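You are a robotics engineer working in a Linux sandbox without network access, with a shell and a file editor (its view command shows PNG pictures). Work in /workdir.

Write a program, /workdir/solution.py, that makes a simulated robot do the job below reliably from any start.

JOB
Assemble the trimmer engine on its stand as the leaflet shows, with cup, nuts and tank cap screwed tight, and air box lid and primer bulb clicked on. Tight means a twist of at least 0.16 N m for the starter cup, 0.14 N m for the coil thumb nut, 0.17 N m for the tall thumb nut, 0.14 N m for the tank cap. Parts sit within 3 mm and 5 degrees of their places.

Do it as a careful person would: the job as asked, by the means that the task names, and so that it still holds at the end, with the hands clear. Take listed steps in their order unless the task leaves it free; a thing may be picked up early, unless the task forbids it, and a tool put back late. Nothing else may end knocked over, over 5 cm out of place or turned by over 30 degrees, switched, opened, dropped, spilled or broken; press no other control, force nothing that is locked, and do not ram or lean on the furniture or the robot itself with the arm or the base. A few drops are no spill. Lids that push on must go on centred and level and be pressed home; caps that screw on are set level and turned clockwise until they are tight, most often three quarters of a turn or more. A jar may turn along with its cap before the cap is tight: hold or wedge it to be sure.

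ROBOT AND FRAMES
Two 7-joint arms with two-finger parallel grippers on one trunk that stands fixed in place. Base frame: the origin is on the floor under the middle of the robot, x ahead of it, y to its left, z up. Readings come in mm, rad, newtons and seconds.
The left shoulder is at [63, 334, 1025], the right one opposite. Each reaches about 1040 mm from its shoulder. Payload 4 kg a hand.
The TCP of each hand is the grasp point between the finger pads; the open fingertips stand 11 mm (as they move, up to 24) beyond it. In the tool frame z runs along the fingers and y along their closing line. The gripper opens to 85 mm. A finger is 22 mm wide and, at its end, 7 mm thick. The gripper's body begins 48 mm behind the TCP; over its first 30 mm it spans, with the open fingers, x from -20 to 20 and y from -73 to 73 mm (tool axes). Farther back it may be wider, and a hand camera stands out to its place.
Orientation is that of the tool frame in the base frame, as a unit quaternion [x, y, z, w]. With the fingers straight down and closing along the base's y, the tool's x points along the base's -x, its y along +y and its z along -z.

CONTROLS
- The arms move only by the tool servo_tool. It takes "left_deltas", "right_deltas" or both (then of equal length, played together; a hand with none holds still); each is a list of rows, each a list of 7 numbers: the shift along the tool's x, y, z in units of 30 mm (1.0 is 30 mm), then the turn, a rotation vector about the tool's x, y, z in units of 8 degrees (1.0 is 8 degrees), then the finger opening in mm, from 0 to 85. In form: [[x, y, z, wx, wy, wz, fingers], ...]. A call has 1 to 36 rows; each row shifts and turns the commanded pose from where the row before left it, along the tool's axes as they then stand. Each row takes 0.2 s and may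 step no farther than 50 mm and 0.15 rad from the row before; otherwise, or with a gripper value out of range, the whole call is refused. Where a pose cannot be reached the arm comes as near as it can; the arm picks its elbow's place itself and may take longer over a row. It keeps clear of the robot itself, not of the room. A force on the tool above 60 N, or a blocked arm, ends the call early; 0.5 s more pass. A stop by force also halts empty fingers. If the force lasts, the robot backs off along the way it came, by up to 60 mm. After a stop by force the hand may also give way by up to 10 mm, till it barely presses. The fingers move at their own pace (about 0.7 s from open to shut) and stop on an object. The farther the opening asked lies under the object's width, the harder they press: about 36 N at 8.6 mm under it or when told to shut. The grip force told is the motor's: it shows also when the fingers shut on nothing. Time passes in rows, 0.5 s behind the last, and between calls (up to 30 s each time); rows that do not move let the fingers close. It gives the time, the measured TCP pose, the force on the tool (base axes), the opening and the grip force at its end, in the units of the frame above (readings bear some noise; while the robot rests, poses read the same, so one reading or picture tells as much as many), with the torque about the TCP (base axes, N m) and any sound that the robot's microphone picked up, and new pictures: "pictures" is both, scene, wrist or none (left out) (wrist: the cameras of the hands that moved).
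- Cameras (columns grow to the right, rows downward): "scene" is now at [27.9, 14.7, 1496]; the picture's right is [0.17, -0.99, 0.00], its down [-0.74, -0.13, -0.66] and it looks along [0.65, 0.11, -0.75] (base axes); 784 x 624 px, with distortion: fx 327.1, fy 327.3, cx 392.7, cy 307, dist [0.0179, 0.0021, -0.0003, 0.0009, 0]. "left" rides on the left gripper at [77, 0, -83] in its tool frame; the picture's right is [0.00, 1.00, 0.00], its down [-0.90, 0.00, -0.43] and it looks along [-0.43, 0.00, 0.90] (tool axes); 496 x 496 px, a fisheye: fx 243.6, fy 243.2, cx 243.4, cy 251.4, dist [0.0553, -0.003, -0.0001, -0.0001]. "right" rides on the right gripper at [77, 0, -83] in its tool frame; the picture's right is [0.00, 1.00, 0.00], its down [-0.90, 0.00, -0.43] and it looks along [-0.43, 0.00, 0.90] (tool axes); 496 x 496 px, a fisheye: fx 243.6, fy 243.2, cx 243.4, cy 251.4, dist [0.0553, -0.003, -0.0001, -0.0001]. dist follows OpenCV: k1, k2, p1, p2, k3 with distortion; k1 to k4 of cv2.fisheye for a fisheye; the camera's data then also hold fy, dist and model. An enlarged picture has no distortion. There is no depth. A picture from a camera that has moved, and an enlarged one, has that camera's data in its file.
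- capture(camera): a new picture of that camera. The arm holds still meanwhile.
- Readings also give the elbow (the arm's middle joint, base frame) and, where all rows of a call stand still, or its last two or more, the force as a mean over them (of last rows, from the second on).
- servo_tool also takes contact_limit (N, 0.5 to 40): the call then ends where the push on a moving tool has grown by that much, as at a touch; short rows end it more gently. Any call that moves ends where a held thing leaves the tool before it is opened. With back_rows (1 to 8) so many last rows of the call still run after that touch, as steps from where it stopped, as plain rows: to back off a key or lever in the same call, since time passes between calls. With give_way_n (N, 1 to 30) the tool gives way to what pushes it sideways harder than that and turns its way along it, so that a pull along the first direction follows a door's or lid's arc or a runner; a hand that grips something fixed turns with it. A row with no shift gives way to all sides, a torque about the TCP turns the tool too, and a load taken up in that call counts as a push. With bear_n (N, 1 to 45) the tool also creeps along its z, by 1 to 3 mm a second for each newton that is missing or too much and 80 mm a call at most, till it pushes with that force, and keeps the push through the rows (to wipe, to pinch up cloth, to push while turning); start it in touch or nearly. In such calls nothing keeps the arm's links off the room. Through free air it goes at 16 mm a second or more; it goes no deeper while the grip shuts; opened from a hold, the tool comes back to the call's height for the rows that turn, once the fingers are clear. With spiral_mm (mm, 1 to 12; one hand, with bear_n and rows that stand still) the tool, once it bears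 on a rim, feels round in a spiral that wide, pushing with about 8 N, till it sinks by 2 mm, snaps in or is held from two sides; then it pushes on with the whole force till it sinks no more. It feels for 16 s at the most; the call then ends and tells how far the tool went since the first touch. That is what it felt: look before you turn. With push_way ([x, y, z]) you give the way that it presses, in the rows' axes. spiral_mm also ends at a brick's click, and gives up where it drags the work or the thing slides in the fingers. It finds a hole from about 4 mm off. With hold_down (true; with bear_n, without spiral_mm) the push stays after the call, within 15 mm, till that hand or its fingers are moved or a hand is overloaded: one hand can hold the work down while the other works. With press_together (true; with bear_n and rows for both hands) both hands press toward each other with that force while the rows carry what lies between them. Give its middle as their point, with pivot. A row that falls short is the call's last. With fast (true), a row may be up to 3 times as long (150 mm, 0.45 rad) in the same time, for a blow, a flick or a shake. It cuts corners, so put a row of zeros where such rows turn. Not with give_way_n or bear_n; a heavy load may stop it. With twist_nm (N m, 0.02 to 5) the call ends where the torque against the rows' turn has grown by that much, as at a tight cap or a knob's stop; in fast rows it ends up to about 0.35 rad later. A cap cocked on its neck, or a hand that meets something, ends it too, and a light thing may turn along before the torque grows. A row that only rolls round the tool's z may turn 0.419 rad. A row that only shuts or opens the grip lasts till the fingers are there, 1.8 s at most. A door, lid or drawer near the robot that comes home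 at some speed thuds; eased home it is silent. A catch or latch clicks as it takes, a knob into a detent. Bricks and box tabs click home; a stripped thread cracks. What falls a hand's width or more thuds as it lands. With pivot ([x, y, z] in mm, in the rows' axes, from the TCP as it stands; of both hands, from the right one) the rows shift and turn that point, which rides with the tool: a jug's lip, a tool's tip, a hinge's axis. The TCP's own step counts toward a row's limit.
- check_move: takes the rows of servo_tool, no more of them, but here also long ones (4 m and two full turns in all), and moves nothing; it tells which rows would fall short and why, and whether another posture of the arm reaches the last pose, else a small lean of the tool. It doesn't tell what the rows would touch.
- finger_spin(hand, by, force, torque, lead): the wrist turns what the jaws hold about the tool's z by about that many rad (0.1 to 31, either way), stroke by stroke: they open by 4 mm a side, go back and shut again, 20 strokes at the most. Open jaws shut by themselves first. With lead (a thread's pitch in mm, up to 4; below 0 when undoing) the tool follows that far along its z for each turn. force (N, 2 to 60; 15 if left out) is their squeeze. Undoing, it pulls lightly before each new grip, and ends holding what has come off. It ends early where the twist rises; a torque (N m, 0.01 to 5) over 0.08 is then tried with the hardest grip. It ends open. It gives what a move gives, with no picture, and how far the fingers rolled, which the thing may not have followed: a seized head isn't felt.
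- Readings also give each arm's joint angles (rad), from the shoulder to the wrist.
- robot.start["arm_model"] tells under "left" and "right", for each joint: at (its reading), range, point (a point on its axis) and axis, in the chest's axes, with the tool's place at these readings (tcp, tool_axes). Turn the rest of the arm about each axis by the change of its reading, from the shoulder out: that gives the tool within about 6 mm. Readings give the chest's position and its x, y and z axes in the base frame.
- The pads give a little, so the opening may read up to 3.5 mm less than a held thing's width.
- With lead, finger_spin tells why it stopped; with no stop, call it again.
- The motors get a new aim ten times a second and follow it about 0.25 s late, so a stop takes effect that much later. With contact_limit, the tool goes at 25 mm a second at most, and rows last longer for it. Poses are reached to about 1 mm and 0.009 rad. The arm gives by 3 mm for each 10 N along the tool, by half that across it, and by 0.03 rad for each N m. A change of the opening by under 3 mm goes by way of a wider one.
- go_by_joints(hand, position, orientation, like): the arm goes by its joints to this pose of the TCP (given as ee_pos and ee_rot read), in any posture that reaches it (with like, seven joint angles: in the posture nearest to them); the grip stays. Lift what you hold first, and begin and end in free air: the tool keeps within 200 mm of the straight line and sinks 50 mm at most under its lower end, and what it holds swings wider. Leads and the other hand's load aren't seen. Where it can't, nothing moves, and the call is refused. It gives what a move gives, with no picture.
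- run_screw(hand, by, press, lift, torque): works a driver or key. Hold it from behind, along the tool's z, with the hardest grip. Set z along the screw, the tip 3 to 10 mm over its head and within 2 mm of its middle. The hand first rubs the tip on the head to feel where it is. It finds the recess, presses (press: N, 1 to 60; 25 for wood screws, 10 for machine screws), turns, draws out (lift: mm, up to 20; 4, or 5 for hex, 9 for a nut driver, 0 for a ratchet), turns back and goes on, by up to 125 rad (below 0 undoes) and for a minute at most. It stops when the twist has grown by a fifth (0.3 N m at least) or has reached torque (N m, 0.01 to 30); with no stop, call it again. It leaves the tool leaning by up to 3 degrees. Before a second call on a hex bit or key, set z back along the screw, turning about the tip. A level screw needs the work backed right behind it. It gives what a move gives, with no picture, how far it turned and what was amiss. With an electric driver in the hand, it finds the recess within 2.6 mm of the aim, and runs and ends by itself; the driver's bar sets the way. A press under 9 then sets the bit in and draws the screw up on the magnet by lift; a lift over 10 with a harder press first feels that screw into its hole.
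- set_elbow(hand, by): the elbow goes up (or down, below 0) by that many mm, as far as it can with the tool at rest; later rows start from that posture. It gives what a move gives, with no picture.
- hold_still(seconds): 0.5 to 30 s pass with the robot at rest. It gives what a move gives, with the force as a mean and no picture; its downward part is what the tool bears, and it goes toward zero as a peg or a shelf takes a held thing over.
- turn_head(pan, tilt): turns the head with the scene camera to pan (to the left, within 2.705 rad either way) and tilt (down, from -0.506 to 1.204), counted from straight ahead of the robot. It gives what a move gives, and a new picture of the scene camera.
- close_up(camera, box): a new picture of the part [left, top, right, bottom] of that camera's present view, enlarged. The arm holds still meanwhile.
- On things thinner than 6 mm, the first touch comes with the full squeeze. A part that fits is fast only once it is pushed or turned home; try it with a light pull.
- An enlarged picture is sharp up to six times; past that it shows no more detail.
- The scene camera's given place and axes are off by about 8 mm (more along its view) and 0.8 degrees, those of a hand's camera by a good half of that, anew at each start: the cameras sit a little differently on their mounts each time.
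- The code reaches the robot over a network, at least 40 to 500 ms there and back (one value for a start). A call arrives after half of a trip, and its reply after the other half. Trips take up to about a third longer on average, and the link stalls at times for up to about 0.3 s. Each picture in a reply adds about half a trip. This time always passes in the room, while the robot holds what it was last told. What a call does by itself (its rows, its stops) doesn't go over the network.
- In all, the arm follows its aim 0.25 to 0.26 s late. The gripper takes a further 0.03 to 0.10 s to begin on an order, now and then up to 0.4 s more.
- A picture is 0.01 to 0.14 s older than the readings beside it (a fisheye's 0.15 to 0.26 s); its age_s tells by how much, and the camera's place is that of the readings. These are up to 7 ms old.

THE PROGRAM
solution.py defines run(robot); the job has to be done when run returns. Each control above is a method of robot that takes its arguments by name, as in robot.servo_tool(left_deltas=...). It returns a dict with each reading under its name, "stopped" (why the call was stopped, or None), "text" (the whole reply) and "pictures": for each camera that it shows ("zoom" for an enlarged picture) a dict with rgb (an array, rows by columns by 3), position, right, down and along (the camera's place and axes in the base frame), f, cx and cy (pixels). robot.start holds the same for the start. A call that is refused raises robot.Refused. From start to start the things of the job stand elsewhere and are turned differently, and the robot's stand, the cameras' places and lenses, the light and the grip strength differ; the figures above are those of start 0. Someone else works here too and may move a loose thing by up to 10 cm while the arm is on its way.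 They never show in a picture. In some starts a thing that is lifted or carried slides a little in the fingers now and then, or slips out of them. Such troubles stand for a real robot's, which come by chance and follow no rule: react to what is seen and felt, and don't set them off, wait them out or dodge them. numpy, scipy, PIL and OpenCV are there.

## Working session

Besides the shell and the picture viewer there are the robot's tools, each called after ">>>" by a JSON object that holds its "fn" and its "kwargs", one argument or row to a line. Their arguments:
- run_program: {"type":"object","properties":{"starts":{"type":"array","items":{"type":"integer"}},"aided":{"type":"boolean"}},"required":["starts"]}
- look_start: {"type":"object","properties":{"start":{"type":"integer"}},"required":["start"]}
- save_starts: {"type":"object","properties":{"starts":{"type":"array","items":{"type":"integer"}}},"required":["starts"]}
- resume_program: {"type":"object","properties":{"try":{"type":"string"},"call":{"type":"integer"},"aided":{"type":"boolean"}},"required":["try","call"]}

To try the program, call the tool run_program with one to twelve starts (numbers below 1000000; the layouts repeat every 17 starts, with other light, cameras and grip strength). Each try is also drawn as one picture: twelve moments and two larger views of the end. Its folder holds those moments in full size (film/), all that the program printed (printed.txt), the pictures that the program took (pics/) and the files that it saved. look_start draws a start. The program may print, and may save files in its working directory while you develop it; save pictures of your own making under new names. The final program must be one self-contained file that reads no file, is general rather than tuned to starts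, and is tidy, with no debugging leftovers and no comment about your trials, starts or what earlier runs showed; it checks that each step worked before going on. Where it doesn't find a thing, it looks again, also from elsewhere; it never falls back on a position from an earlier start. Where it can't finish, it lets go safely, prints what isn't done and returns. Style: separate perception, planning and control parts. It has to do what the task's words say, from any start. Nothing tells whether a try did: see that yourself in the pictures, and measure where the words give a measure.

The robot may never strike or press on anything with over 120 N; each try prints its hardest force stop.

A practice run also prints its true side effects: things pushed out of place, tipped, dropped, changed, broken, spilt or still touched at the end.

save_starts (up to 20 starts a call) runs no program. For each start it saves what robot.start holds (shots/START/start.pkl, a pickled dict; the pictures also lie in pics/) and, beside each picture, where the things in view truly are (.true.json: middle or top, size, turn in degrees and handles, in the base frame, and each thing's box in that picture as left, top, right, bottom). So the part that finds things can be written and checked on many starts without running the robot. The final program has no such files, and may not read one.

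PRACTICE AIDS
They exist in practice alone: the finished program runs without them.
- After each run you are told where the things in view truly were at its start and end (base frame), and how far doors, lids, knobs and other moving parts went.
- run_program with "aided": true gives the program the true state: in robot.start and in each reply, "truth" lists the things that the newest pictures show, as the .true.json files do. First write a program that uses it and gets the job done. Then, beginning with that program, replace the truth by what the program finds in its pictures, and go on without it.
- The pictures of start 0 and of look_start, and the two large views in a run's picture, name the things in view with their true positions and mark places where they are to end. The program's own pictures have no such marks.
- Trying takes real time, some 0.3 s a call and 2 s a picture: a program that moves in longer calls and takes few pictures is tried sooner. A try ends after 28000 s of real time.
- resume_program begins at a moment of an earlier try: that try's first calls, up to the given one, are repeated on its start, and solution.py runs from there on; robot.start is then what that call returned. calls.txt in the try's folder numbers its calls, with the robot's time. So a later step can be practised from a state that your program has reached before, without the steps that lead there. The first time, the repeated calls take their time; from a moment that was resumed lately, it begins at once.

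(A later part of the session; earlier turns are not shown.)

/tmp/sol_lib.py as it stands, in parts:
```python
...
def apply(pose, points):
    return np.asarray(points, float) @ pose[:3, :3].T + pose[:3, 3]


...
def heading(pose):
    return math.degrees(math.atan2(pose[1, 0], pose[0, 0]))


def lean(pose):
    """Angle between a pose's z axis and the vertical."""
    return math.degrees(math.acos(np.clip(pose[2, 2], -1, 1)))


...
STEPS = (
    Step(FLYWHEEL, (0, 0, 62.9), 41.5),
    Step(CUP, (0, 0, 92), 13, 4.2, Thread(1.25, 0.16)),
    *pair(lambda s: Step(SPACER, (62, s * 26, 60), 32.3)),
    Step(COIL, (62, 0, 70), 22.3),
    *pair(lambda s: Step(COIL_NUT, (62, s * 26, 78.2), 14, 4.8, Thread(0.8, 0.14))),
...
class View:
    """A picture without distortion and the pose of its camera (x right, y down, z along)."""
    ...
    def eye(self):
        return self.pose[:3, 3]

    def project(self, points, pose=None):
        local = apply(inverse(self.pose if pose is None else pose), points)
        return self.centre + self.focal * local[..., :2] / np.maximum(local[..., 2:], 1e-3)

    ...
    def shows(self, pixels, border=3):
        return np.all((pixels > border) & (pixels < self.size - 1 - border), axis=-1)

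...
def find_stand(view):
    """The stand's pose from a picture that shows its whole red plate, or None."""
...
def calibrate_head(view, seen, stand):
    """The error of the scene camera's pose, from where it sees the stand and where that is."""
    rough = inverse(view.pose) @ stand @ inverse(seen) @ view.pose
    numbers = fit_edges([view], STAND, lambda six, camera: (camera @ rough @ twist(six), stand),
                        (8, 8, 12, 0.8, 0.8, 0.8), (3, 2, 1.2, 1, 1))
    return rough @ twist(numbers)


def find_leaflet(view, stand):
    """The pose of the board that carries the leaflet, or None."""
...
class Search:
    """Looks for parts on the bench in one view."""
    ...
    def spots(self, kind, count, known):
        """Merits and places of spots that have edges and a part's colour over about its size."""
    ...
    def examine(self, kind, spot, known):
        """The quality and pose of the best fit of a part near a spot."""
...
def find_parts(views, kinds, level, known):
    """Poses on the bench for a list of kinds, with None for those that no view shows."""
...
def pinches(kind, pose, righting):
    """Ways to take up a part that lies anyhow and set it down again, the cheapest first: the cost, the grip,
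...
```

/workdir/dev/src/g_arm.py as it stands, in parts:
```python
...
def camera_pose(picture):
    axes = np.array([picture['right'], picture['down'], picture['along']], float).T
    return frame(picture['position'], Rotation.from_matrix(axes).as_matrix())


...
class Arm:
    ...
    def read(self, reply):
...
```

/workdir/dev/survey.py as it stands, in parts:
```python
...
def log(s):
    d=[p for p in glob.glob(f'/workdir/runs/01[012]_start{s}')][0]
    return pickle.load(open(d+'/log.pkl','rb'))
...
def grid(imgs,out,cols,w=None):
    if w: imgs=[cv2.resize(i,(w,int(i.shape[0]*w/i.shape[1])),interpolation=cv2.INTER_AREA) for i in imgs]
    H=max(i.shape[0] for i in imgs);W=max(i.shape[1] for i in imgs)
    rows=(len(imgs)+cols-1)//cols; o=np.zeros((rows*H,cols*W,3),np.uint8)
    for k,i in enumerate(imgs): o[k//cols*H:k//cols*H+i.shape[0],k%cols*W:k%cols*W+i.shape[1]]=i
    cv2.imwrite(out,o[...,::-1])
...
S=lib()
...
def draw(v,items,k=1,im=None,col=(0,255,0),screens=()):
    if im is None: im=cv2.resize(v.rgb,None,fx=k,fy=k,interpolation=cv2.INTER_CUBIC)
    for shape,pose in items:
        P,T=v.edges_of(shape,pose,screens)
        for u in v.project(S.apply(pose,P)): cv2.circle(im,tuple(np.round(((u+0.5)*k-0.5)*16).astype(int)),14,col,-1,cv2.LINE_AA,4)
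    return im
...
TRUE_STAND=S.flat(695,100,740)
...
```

```bash
cd /workdir/dev; cat > pics.py <<'E'
from survey import *
import re
def zooms(run,cam='scene'):
    """call number -> picture dict, for close-ups of a camera"""
    d=glob.glob(f'/workdir/runs/{run}')[0]
    files=sorted(glob.glob(d+'/pics/*_zoom.png'),key=lambda f:int(f.split('/')[-1].split('_')[0]))
    calls=re.findall(r"^#(\d+) close_up {'camera': '(\w+)'",open(d+'/calls.log').read(),re.M)
    return {int(n):f for (n,c),f in zip(calls,files) if c==cam}
def load(f,corr=np.eye(4)):
    p=json.load(open(f[:-4]+'.json')); p['rgb']=cv2.imread(f)[...,::-1].copy()
    return S.View(p,S.camera_pose(p)@corr)
def head_corr(run):
    z=zooms(run); v=load(z[7]); return S.calibrate_head(v,S.find_stand(load(z[6])),TRUE_STAND)
E
python3 - <<'E'
from pics import *
z=zooms('027_start22'); a,b=load(z[49]),load(z[157])
def logs(v): return np.log(cv2.GaussianBlur(v.rgb.astype(np.float32),(0,0),1.5)+12)
d=logs(b)-logs(a); print(np.median(d.reshape(-1,3),axis=0)); d-=np.median(d.reshape(-1,3),axis=0); m=np.abs(d).max(axis=2); print(np.percentile(m,[50,90,95]))
z2=zooms('027_start21'); c=load(z2[49])
grid([a.rgb,b.rgb,np.dstack([np.clip(m*700,0,255).astype(np.uint8)]*3),c.rgb],'m.png',2)
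E
```

```text
[-0. -0. -0.]
[0.   0.03 0.12]
```

View /workdir/dev/m.png

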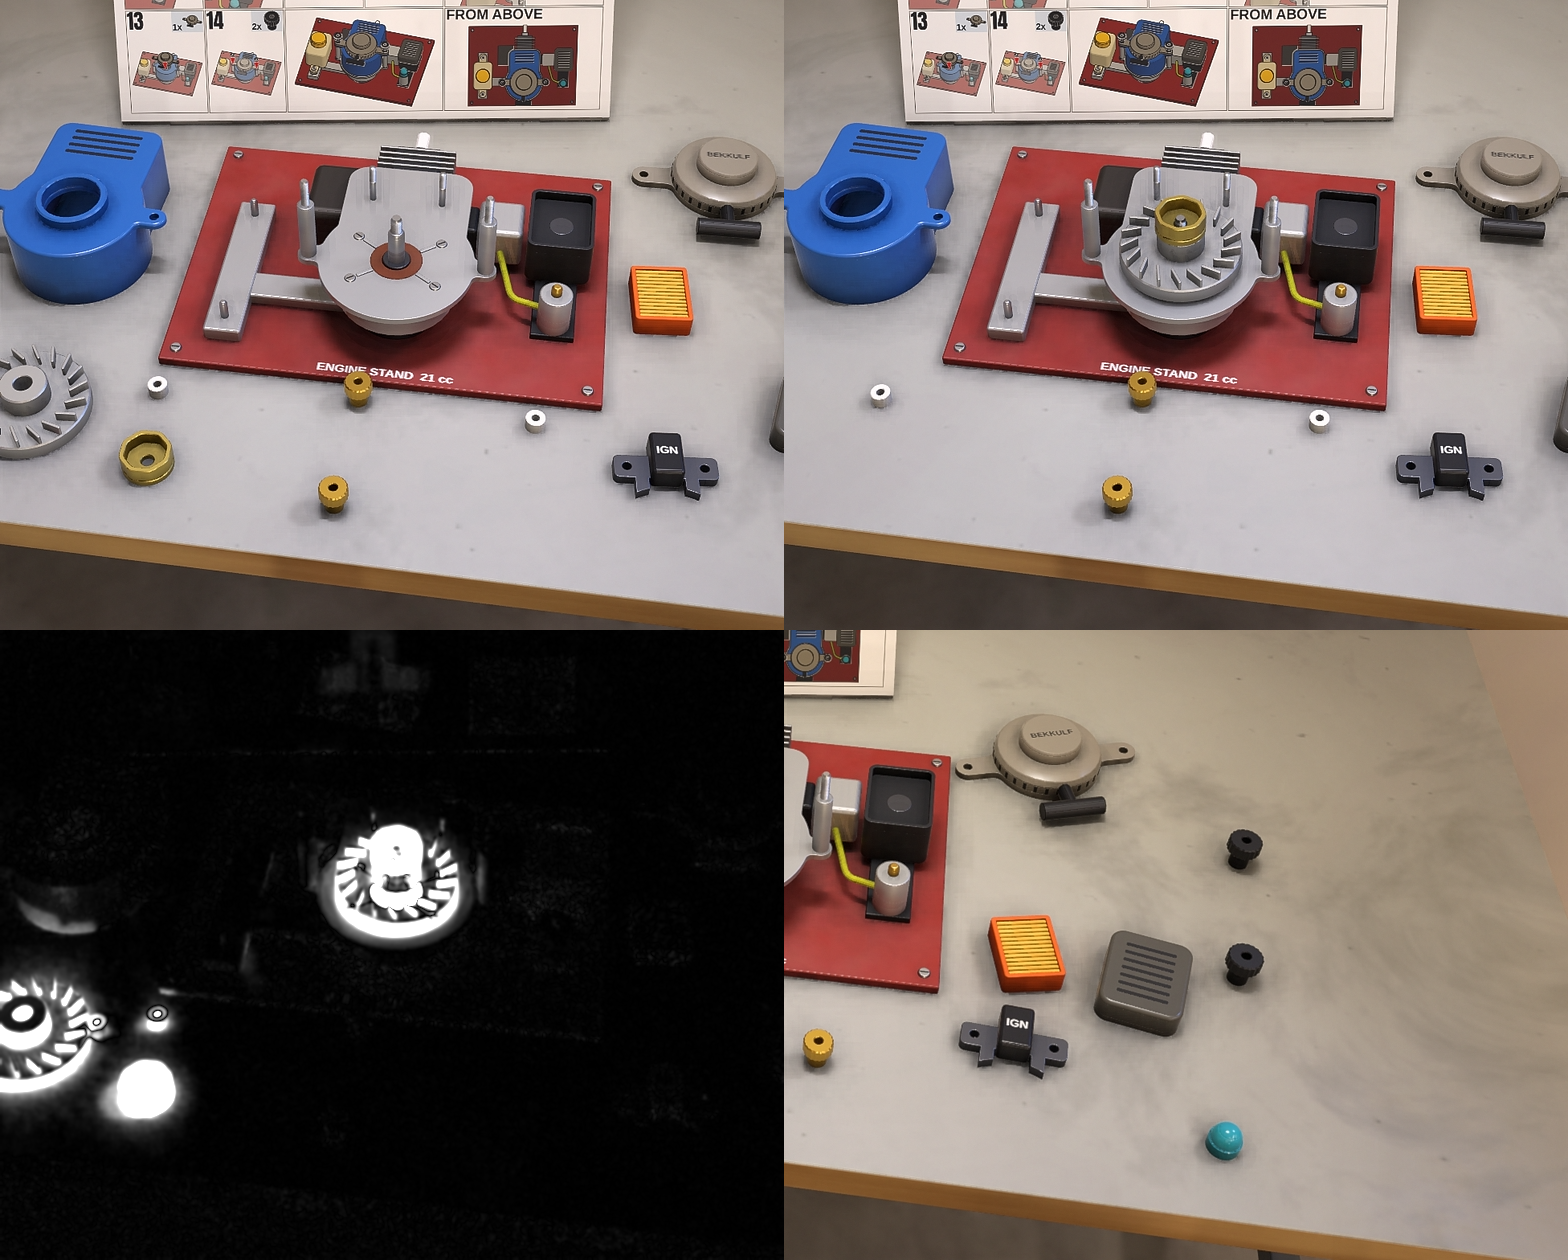

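```bash
cd /workdir/dev; python3 - <<'E'
from pics import *
run='027_start21'; z=zooms(run); print(list(z)[:8]); c=head_corr(run)
ks=list(z)[3:6]; vs=[load(z[k],c) for k in ks]; wide=load(z[6],c)
lf=S.find_leaflet(wide,TRUE_STAND); print('leaflet',None if lf is None else (lf[:3,3],S.heading(lf)))
known=[(S.STAND,TRUE_STAND)]+([(S.LEAFLET,lf)] if lf is not None else [])
kinds=[st.kind for st in S.STEPS]
P=S.find_parts(vs,kinds,740,known)
for k,p in zip(kinds,P):
    if k is S.SPACER: print(p[:3,3] if p is not None else None)
kn=known+[(k.shape,p) for k,p in zip(kinds,P) if k is not S.SPACER and p is not None]
se=S.Search(vs[1],740,known)
for m,sp in se.spots(S.SPACER,8,kn): q,p=se.examine(S.SPACER,sp,kn); print('%.2f'%m,sp,'%.2f'%q,p[:3,3])
q,p=se.examine(S.SPACER,np.array([617,71,746.]),kn); print(q,p[:3,3])
im=draw(vs[1],known[1:]+[(k.shape,p) for k,p in zip(kinds,P) if p is not None])
grid([im,draw(wide,known[1:])],'m.png',2)
E
```

```text
[4, 6, 7, 49, 50, 51, 142, 143]
leaflet (array([910.14, 205.78, 740.  ]), 7.824906042648693)
[569.15 130.47 740.  ]
[938.03  31.67 740.  ]
0.46 [574.52 130.2  746.  ] 0.94 [569.22 130.5  740.  ]
0.33 [571.4  139.42 746.  ] 0.94 [569.21 130.5  740.  ]
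0.30 [615.36  70.25 746.  ] 0.94 [616.74  71.34 740.  ]
0.24 [566.27 122.48 746.  ] 0.94 [569.21 130.5  740.  ]
0.21 [931.99  -0.86 746.  ] 0.40 [930.44   1.8  740.  ]
0.21 [562.36 131.5  746.  ] 0.94 [569.21 130.5  740.  ]
0.19 [478.6   -3.44 746.  ] 0.00 [470.33   3.23 740.  ]
0.19 [918.04  99.97 746.  ] 0.68 [927.9  110.11 740.  ]
0.9403446912765503 [616.74  71.34 740.  ]
```

View /workdir/dev/m.png

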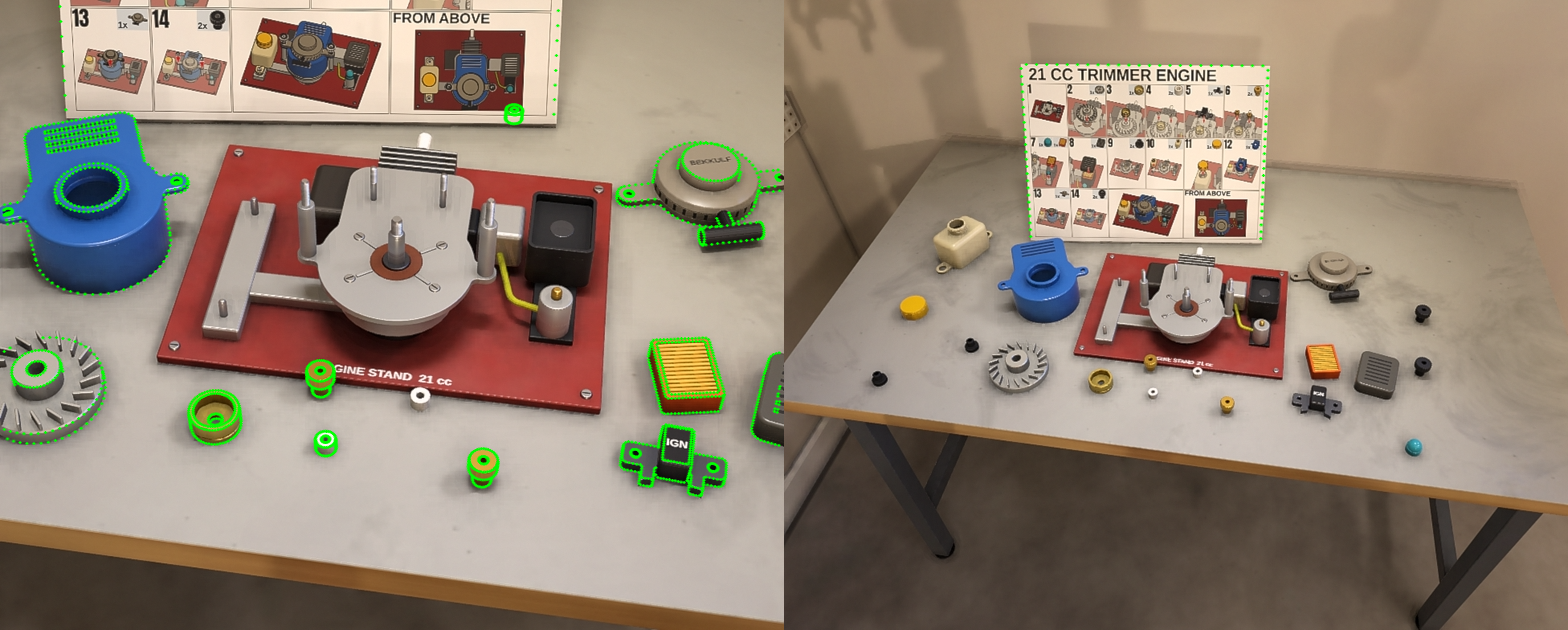

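```bash
cd /workdir/dev; python3 - <<'E'
from pics import *
for run in ('027_start21','027_start20'):
  z=zooms(run,'left'); out=[]
  for n,f in list(z.items())[:60]:
    v=load(f); o=[]
    for p in ((650,170,747.5),(720,100,800),(590,150,740)):
        u=v.project(np.array(p,float))
        if v.shows(u,8):
            x,y=u.astype(int); o.append('%s:%s'%(p[0],np.median(v.rgb[y-4:y+5,x-4:x+5].reshape(-1,3),axis=0).astype(int)))
    if o: out.append('%d mean%d %s'%(n,v.rgb.mean(),' '.join(o)))
  print(run); print('\n'.join(out[:16]))
E
```

```text
027_start21
10 mean132 650:[78 33 30] 720:[255 255 255] 590:[143 140 134]
16 mean150 650:[163  92  88] 720:[231 235 244] 590:[166 168 182]
20 mean139 650:[75 30 27] 720:[255 255 255] 590:[131 128 121]
26 mean142 650:[159  77  73] 720:[227 227 222] 590:[144 143 146]
61 mean104 650:[85 84 90] 720:[97 91 80] 590:[126 120 107]
66 mean135 650:[36 34 34] 720:[154 153 146] 590:[163 161 155]
76 mean102 590:[46 42 39]
83 mean103 650:[103 100  96] 720:[190 190 183]
124 mean116 720:[186 186 180]
126 mean134 590:[169 167 160]
027_start20
10 mean127 650:[87 42 42] 720:[252 255 255] 590:[136 138 139]
16 mean136 650:[161 107 113] 720:[214 224 241] 590:[187 191 196]
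20 mean137 650:[93 46 46] 720:[252 255 255] 590:[143 145 146]
26 mean119 650:[134  63  64] 720:[107  64  50] 590:[157 161 164]
60 mean97 650:[26 26 23] 720:[81 81 80] 590:[111 111 103]
66 mean119 650:[82 84 93] 720:[164 169 174] 590:[144 146 148]
79 mean171 590:[184 189 195]
81 mean135 650:[156  90  96] 590:[183 189 193]
83 mean126 650:[146  65  67] 720:[86 88 89] 590:[184 189 194]
85 mean127 650:[145  60  70] 720:[160 186 234] 590:[186 191 197]
101 mean90 590:[79 77 78]
107 mean90 650:[120 119 117] 720:[155 159 165]
148 mean99 720:[135 138 141]
158 mean80 650:[41 38 37] 720:[111 106 109]
163 mean92 720:[26 25 24]
173 mean78 720:[95 91 95]
```

```bash
cd /workdir/dev; cat tright.py; time python3 tright.py 1 | cut -c1-220
```

```text
from survey import *
import time,sys
lay=pickle.load(open('layouts.pkl','rb'))
reaches={'left':S.Reach((60,330,1025)),'right':S.Reach((60,-330,1025))}
rng=np.random.default_rng(int(sys.argv[1]))
for i in [1,2,4,5,7,8,9,10,12,13,16]:
    kind=S.STEPS[i].kind
    for rest in kind.rests:
        if S.lean(rest)<1: continue
        o=[];t0=time.time()
        for trial in range(3):
            lf,P=lay[rng.integers(17)]; places=[S.apply(p,x.kind.shape.middle*(1,1,0)) for p,x in zip(P,S.STEPS)]
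            P=[TRUE_STAND@S.shift(*x.seat) if j<i else p for j,(x,p) in enumerate(zip(S.STEPS,P))]
            things=[(S.STAND,TRUE_STAND),(S.LEAFLET,lf)]+[(x.kind.shape,p) for j,(x,p) in enumerate(zip(S.STEPS,P)) if j!=i]
            rel=S.Relief(things,TRUE_STAND)
            pose=S.flat(*places[i],rng.uniform(0,360))@rest
            pl=S.plan_righting(kind,pose,S.bench_places(places,740),rel,reaches)
            if pl is None: o.append('NONE'); continue
            a,b=pose@pl.grasp,pl.goal@pl.grasp; r=reaches[pl.side]
            tl=lambda h: np.degrees(np.arctan2(h[2,0],-h[2,2]))
            o.append('%s g%d t%d>%d r%d/%d lean%d d%d'%(pl.side[0],kind.grips.index(pl.grip),tl(a),tl(b),r.roll(a),r.roll(b),S.lean(pl.goal),np.linalg.norm((pose-pl.goal)[:2,3])))
        print(kind.name[-10:],round(S.lean(rest)),'%.0fs'%((time.time()-t0)/3),' | '.join(o))
tarter cup 180 2s r g0 t-36>53 r112/-30 lean90 d171 | r g0 t-35>54 r122/-30 lean90 d171 | l g0 t-36>54 r33/-30 lean90 d565
tarter cup 90 0s l g0 t12>12 r-16/0 lean89 d114 | l g0 t6>6 r-19/0 lean89 d124 | r g0 t36>-18 r-27/0 lean35 d280
oil spacer 90 1s r g0 t48>-14 r51/29 lean27 d68 | r g0 t30>-32 r-29/0 lean27 d307 | l g0 t-6>56 r-57/30 lean27 d449
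ition coil 180 0s r g1 t-35>54 r84/-30 lean90 d471 | l g1 t-36>53 r-90/30 lean90 d270 | r g1 t-30>59 r-60/-30 lean90 d493
ition coil 125 0s l g1 t11>11 r-40/0 lean125 d52 | l g1 t11>12 r-52/0 lean125 d58 | r g1 t11>11 r-30/0 lean125 d58
ition coil 90 1s r g1 t-24>44 r-29/30 lean21 d428 | r g1 t42>-26 r60/29 lean21 d39 | l g1 t36>-32 r54/-29 lean21 d227
ition coil 90 0s NONE | NONE | NONE
ition coil 90 0s NONE | NONE | NONE
 thumb nut 180 1s l g0 t6>6 r5/0 lean179 d239 | r g0 t11>12 r0/0 lean179 d45 | l g0 t11>12 r-7/0 lean179 d113
 thumb nut 76 3s l g0 t-11>51 r-19/-30 lean12 d294 | l g0 t41>-21 r-55/0 lean12 d28 | l g0 t-35>33 r-29/61 lean6 d34
 thumb nut 90 1s r g0 t12>12 r-33/0 lean89 d107 | l g0 t-30>47 r-57/-30 lean12 d339 | l g0 t-36>47 r-40/-30 lean6 d448
rimer bulb 90 1s l g0 t-12>52 r-66/-30 lean25 d236 | r g0 t-12>52 r50/-30 lean25 d496 | r g0 t30>-34 r98/-29 lean25 d39
rimer bulb 180 4s r g0 t-35>53 r13/-30 lean90 d621 | r g0 t-35>53 r26/-30 lean90 d653 | r g0 t-35>53 r38/-30 lean90 d664
air filter 180 0s r g1 t-35>54 r-118/-30 lean90 d492 | r g0 t12>12 r-16/0 lean179 d112 | r g1 t-36>54 r122/-30 lean90 d471
air filter 90 1s r g1 t-30>26 r-78/30 lean33 d53 | l g1 t30>-26 r-45/-29 lean33 d70 | r g1 t24>-32 r34/-59 lean33 d48
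air filter 90 1s r g0 t30>-26 r92/0 lean33 d119 | r g0 t-12>44 r34/-30 lean33 d474 | l g0 t30>-26 r30/-29 lean33 d199
ir box lid 180 1s r g1 t-35>53 r-129/-30 lean90 d575 | r g1 t-36>54 r108/-30 lean90 d575 | r g0 t-35>54 r-130/-30 lean90 d575
ir box lid 90 1s r g1 t-24>30 r-41/-60 lean35 d21 | r g1 t-24>30 r-54/-60 lean35 d6 | r g1 t24>-30 r45/0 lean35 d60
ir box lid 90 1s r g0 t24>-30 r83/0 lean35 d80 | r g0 t-30>24 r62/-30 lean35 d60 | r g0 t-17>36 r9/-60 lean35 d27
ir box lid 90 0s NONE | NONE | NONE
ir box lid 90 0s NONE | NONE | NONE
tank mount 111 1s l g1 t-23>57 r139/30 lean29 d704 | r g1 t47>-33 r-11/0 lean29 d665 | l g1 t-29>51 r121/-30 lean29 d723
tank mount 90 1s r g1 t54>-6 r1/0 lean29 d376 | l g1 t30>-30 r-48/29 lean29 d60 | r g1 t54>-6 r-12/0 lean29 d418
tank mount 180 5s l g1 t-36>53 r68/-30 lean90 d738 | l g1 t-35>53 r-36/30 lean90 d789 | l g1 t-35>54 r77/0 lean90 d835
fuel tank 90 0s NONE | NONE | l g1 t0>0 r76/0 lean89 d256
fuel tank 133 0s NONE | NONE | l g1 t42>42 r-60/-63 lean133 d260
fuel tank 180 1s l g0 t11>12 r43/0 lean179 d257 | l g0 t35>36 r-28/0 lean179 d24 | NONE
fuel tank 145 0s NONE | NONE | NONE
fuel tank 145 0s NONE | NONE | NONE
tank cap 180 4s r g0 t53>-36 r3/29 lean90 d685 | l g0 t-36>54 r114/-30 lean90 d740 | l g0 t-36>53 r56/-30 lean90 d770
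tank cap 90 1s l g0 t12>12 r16/0 lean89 d71 | l g0 t-18>39 r-39/-60 lean32 d35 | l g0 t12>12 r-17/0 lean89 d61
 thumb nut 180 2s r g0 t12>12 r-1/0 lean179 d146 | r g0 t12>12 r14/0 lean179 d59 | r g0 t12>12 r-11/0 lean179 d214
 thumb nut 73 4s r g0 t-24>37 r-78/-30 lean11 d119 | r g0 t36>-31 r-74/0 lean5 d273 | r g0 t11>12 r7/0 lean72 d62
 thumb nut 90 1s r g0 t18>18 r54/0 lean89 d72 | l g0 t48>-30 r8/-59 lean11 d359 | r g0 t-36>42 r102/60 lean11 d108
real	2m2.830s
user	2m2.765s
sys	0m0.180s
```

```bash
cd /workdir/dev; python3 - <<'E'
from survey import *
for i in [0,1,2,4,5,7,8,9,10,12,13,14,15,16]:
    kind=S.STEPS[i].kind
    for rest in kind.rests:
        if S.lean(rest)<1: continue
        o=S.pinches(kind,rest,True); t=S.pinches(kind,rest,False)
        tl=lambda h: np.degrees(np.arctan2(h[2,0],-h[2,2]))
        s=sorted({(kind.grips.index(g),round(tl(rest@gr)),round(l)) for c,g,gr,l in o})
        print(kind.name[-9:],round(S.lean(rest)),'h%.0f'%S.apply(rest,kind.shape.centre_of_mass)[2],len(o),len(t),' '.join('%d:%d>%d'%x for x in s[::max(1,len(s)//7)]))
E
```

```text
flywheel 180 h19 0 0 
flywheel 90 h44 33 17 0:-36>15 0:-30>41 0:-24>66 0:-12>59 0:24>-27 0:42>-29 0:54>-36 0:60>-11 0:66>15
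arter cup 180 h10 72 216 0:-36>54 0:-30>60 0:-24>66 0:54>-36 0:60>-30 0:66>-24
arter cup 90 h17 32 36 0:-36>19 0:-30>42 0:-24>66 0:-12>60 0:24>-31 0:42>-13 0:54>-18 0:60>5
il spacer 90 h7 36 72 0:-36>27 0:-12>64 0:42>-21 0:60>-3 1:-24>39 1:0>63 1:54>-22 1:66>3
tion coil 180 h12 12 36 1:-36>54 1:-30>60 1:-24>66 1:54>-36 1:60>-30 1:66>-24
tion coil 125 h18 0 36 
tion coil 90 h19 31 36 0:-36>54 0:66>-24 1:-30>38 1:-24>55 1:-12>56 1:48>-31 1:54>-14 1:66>-24
tion coil 90 h21 0 0 
tion coil 90 h21 0 0 
thumb nut 180 h8 12 216 0:66>-24
thumb nut 76 h10 36 36 0:-36>27 0:-30>46 0:-18>51 0:-6>57 0:36>-27 0:48>-21 0:60>-16 0:66>3
thumb nut 90 h10 24 36 0:-36>42 0:-30>48 0:-24>54 0:-18>60 0:42>-36 0:54>-36 0:60>-30 0:66>-24
imer bulb 90 h10 30 36 0:-36>28 0:-30>47 0:-24>66 0:-12>65 0:36>-28 0:48>-16 0:60>-30 0:66>-11
imer bulb 180 h12 72 216 0:-36>54 0:-30>60 0:-24>66 0:54>-36 0:60>-30 0:66>-24
ir filter 180 h9 24 72 0:-36>54 0:-30>60 0:-24>66 0:54>-36 0:60>-30 0:66>-24 1:-36>54 1:-30>60 1:-24>66 1:54>-36 1:60>-30 1:66>-24
ir filter 90 h21 32 36 1:-36>20 1:-30>43 1:-24>66 1:-12>61 1:24>-32 1:42>-14 1:54>-19 1:60>4
ir filter 90 h27 32 36 0:-36>20 0:-30>43 0:-24>66 0:-12>61 0:24>-32 0:42>-14 0:54>-19 0:60>4
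r box lid 180 h10 24 72 0:-36>54 0:-30>60 0:-24>66 0:54>-36 0:60>-30 0:66>-24 1:-36>54 1:-30>60 1:-24>66 1:54>-36 1:60>-30 1:66>-24
r box lid 90 h28 32 36 1:-36>19 1:-30>42 1:-24>66 1:-12>60 1:24>-31 1:42>-13 1:54>-18 1:60>5
r box lid 90 h34 32 36 0:-36>19 0:-30>42 0:-24>66 0:-12>60 0:24>-31 0:42>-13 0:54>-18 0:60>5
r box lid 90 h39 0 0 
r box lid 90 h39 0 0 
ank mount 111 h10 8 36 1:-36>45 1:-30>51 1:-24>57 1:-18>63 1:48>-33 1:54>-27 1:60>-21 1:66>-15
ank mount 90 h10 25 36 0:-30>60 1:-30>30 1:-24>51 1:-12>48 1:0>60 1:42>-33 1:48>-12 1:60>-15 1:66>6
ank mount 180 h13 72 216 1:-36>54 1:-30>60 1:-24>66 1:54>-36 1:60>-30 1:66>-24
fuel tank 90 h28 24 19 1:-36>41 1:-30>47 1:-24>53 1:-18>59 1:42>-35 1:54>-36 1:60>-30 1:66>-24
fuel tank 133 h40 0 6 
fuel tank 180 h42 6 30 0:-36>54 0:-30>60 0:-24>66
fuel tank 145 h43 0 0 
fuel tank 145 h43 0 0 
tank cap 180 h9 72 216 0:-36>54 0:-30>60 0:-24>66 0:54>-36 0:60>-30 0:66>-24
tank cap 90 h20 32 36 0:-36>21 0:-30>44 0:-24>66 0:-12>62 0:24>-33 0:42>-15 0:54>-20 0:60>3
fan cover 172 h35 0 0 
fan cover 68 h56 39 15 0:-36>11 0:-30>38 0:-18>40 0:12>-35 0:30>-17 0:42>-16 0:54>-14 0:60>13
fan cover 68 h56 39 15 0:-36>11 0:-30>38 0:-18>40 0:12>-35 0:30>-17 0:42>-16 0:54>-14 0:60>13
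fan cover 90 h61 16 7 0:-36>33 0:-36>54 0:42>-27 0:48>-21 0:54>-25 0:60>-30 0:60>-9 0:66>-13
fan cover 90 h61 16 7 0:-36>33 0:-36>54 0:42>-27 0:48>-21 0:54>-25 0:60>-30 0:60>-9 0:66>-13
l starter 180 h20 0 0 
l starter 90 h45 24 15 0:-36>41 0:-30>47 0:-24>53 0:-18>59 0:42>-35 0:54>-36 0:60>-30 0:66>-24
l starter 90 h45 24 15 0:-36>41 0:-30>47 0:-24>53 0:-18>59 0:42>-35 0:54>-36 0:60>-30 0:66>-24
l starter 90 h45 24 17 0:-36>41 0:-30>47 0:-24>53 0:-18>59 0:42>-35 0:54>-36 0:60>-30 0:66>-24
l starter 90 h45 24 17 0:-36>41 0:-30>47 0:-24>53 0:-18>59 0:42>-35 0:54>-36 0:60>-30 0:66>-24
thumb nut 180 h8 48 432 0:60>-30 0:66>-24 1:60>-30 1:66>-24
thumb nut 73 h11 72 72 0:-36>26 0:-18>49 0:36>-26 0:60>-13 1:-30>37 1:-12>61 1:48>-25 1:66>-1
thumb nut 90 h12 40 72 0:-36>43 0:-30>60 0:48>-31 0:60>-24 1:-36>43 1:-30>60 1:48>-31 1:60>-24
```

```bash
cd /workdir/dev; ls; wc -l src/*.py; cat build.py; cat harness.py
```

```text
base.py
build.py
cal1.py
cal2.py
cal3.py
cal4.py
cal5_cam.pkl
cal5_mix.pkl
cal5_tool.pkl
cal_a.pkl
cal_all.pkl
data0.py
fitparts.py
fitstand.py
geo.py
harness.py
layouts.pkl
lg.py
m.png
m1.png
m2.png
mont.py
nt.sh
offline.py
pics.py
sh.py
solution_prev.py
src
src_v24
survey.py
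t.py
tfind.py
tlook.py
tpath.py
tplan.py
tright.py
x1.py
x2.py
x3.py
x4.py
x7.py
x_survey.py
  250 src/a_geometry.py
  214 src/b_models.py
  201 src/c_view.py
  194 src/d_finding.py
   88 src/e_reach.py
  264 src/f_plan.py
  157 src/g_arm.py
  192 src/h_work.py
  407 src/i_skills.py
 1967 total
import sys,glob,re
src=''.join(open(f).read() for f in sorted(glob.glob('/workdir/dev/src/*.py')))
if len(sys.argv)==1:
    src=''.join(l for l in src.splitlines(True) if not re.match(r'\s*(note|state|dump)\(',l))
for t in sys.argv[1:]: src+='\n\n'+open('/workdir/dev/'+t).read()
compile(src,'solution.py','exec')
open('/workdir/solution.py','w').write(src)


# ---- dev harness ----
import pickle, copyreg, traceback, time as _time
np.set_printoptions(suppress=True, precision=2, linewidth=200)
def fmt(a):
    if isinstance(a,(float,np.floating)): return '%.2f'%a
    if isinstance(a,np.ndarray): return '['+' '.join('%.2f'%v if abs(v)<1 else '%.1f'%v for v in a.ravel())+']'
    return str(a)
def note(*a):
    line='%d: '%Spy.count+' '.join(fmt(x) for x in a)
    open('notes.txt','a').write(line+'\n')
class Spy:
    count=0; robot=None; pics=0; truth=None
    def __getattr__(self,name):
        if name.startswith('__'): raise AttributeError(name)
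        f=getattr(Spy.robot,name)
        if not callable(f) or isinstance(f,type): return f
        def call(**k):
            r=f(**k); Spy.count+=1
            if r.get('truth'): Spy.truth=r['truth']
            brief={a:(('%d rows'%len(b)) if a.endswith('deltas') else b) for a,b in k.items() if a not in('pictures',)}
            open('calls.log','a').write('#%d %s %s\n%s\n'%(Spy.count,name,brief,r.get('text','')))
            return r
        return call
def _ids():
    g=globals(); d={id(v):k for k,v in g.items() if (isinstance(v,type) and v.__module__==Spy.__module__) or isinstance(v,(Kind,Shape))}
    d.update({id(s):'STEPS[%d]'%i for i,s in enumerate(STEPS)}); d.update({id(s.kind.shape):'STEPS[%d].kind.shape'%i for i,s in enumerate(STEPS)}); return d
def save_state(name,obj):
    ids=_ids()
    class P(pickle.Pickler):
        def persistent_id(self,o): return 'Spy()' if isinstance(o,Spy) else None
        def reducer_override(self,o):
            if id(o) in ids: return (eval,('__import__("builtins")._G.get(%r) or eval(%r,__import__("builtins")._G)'%(ids[id(o)],ids[id(o)]),))
            return NotImplemented
    with open(f'state_{name}.pkl','wb') as f: P(f).dump((Spy.count,obj))
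    note('== state',name,'call',Spy.count)
def load_state(run,name):
    import glob,builtins
    builtins._G=globals()
    d=glob.glob(f'/workdir/runs/{run}')[0]
    class U(pickle.Unpickler):
        def persistent_load(self,p): return Spy()
    Spy.count,obj=U(open(f'{d}/state_{name}.pkl','rb')).load(); return obj
_look=Arm.look
def _logged_look(self,target,radius):
    v=_look(self,target,radius)
    pickle.dump(dict(rgb=v.rgb,f=v.focal,cx=v.centre[0],cy=v.centre[1],pose=v.pose,tool=self.pose,gap=self.gap),open('v%03d.pkl'%Spy.count,'wb'))
    return v
Arm.look=_logged_look
def tail(arm):
    t=arm.reply['text'].split('head pan, tilt')[-1].split('\n',1)
    return t[1][:200].replace('the commanded pose now lies on the row','').replace('\n',' | ') if len(t)>1 else ''
def state(h,name):
    note(name,'at',untwist(inverse(h.plan.goal)@h.carried),'F',h.arm.force,'M',h.arm.moment,h.arm.gap,tail(h.arm))
_names={id(v):k for k,v in list(globals().items()) if isinstance(v,Shape)}
_names.update({id(s.kind.shape):s.kind.name for s in STEPS})
def _pack(v):
    return dict(rgb=v.rgb,f=v.focal,cx=v.centre[0],cy=v.centre[1],pose=v.pose,screens=[(round(2*(sh.slabs[0].pose[1,3]-3.5)),p) for sh,p in v.screens])
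def _truth():
    t=Spy.truth
    return t.get('things',t) if isinstance(t,dict) else t
def dump(tag,views,known,**k):
    t=_truth()
    if t and 'kind' in k:
        key=k['kind'].split()[-1]
        note('   truth',[(np.round(x['centre']).astype(int).tolist(),x.get('tilt')) for x in t if x['name'].split()[-1]==key and (key!='nut' or x['name']==k['kind'])])
    pickle.dump(dict(views=[_pack(v) for v in views],known=[(_names[id(s)],p) for s,p in known],truth=t,**k),open('%s%04d.pkl'%(tag,Spy.count),'wb'))
_likely=likely_spots
def likely_spots(views,kind,relief,known,fixtures):
    t0=_time.time(); r=_likely(views,kind,relief,known,fixtures)
    note('spots',np.round(r),'%.0fs'%(_time.time()-t0)); dump('wide',views,known,kind=kind.name); return r
_complete=complete
def complete(place,part):
    try:
        if _complete(place,part): return True
        note('GAVE UP',part.kind.name)
    except Exception:
        note('CRASH',traceback.format_exc())
        for arm in place.arms.values():
            arm.set_opening(arm.gap+10); arm.follow([shift(z=50)@arm.pose])
    part.done=True
    return True
def resume(robot,run,name):
    Spy.robot=robot
    place=load_state(run,name)
    for arm in place.arms.values(): arm.read(robot.start)
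    return place
_run=run
def run(robot):
    Spy.robot=robot
    _run(Spy())
```

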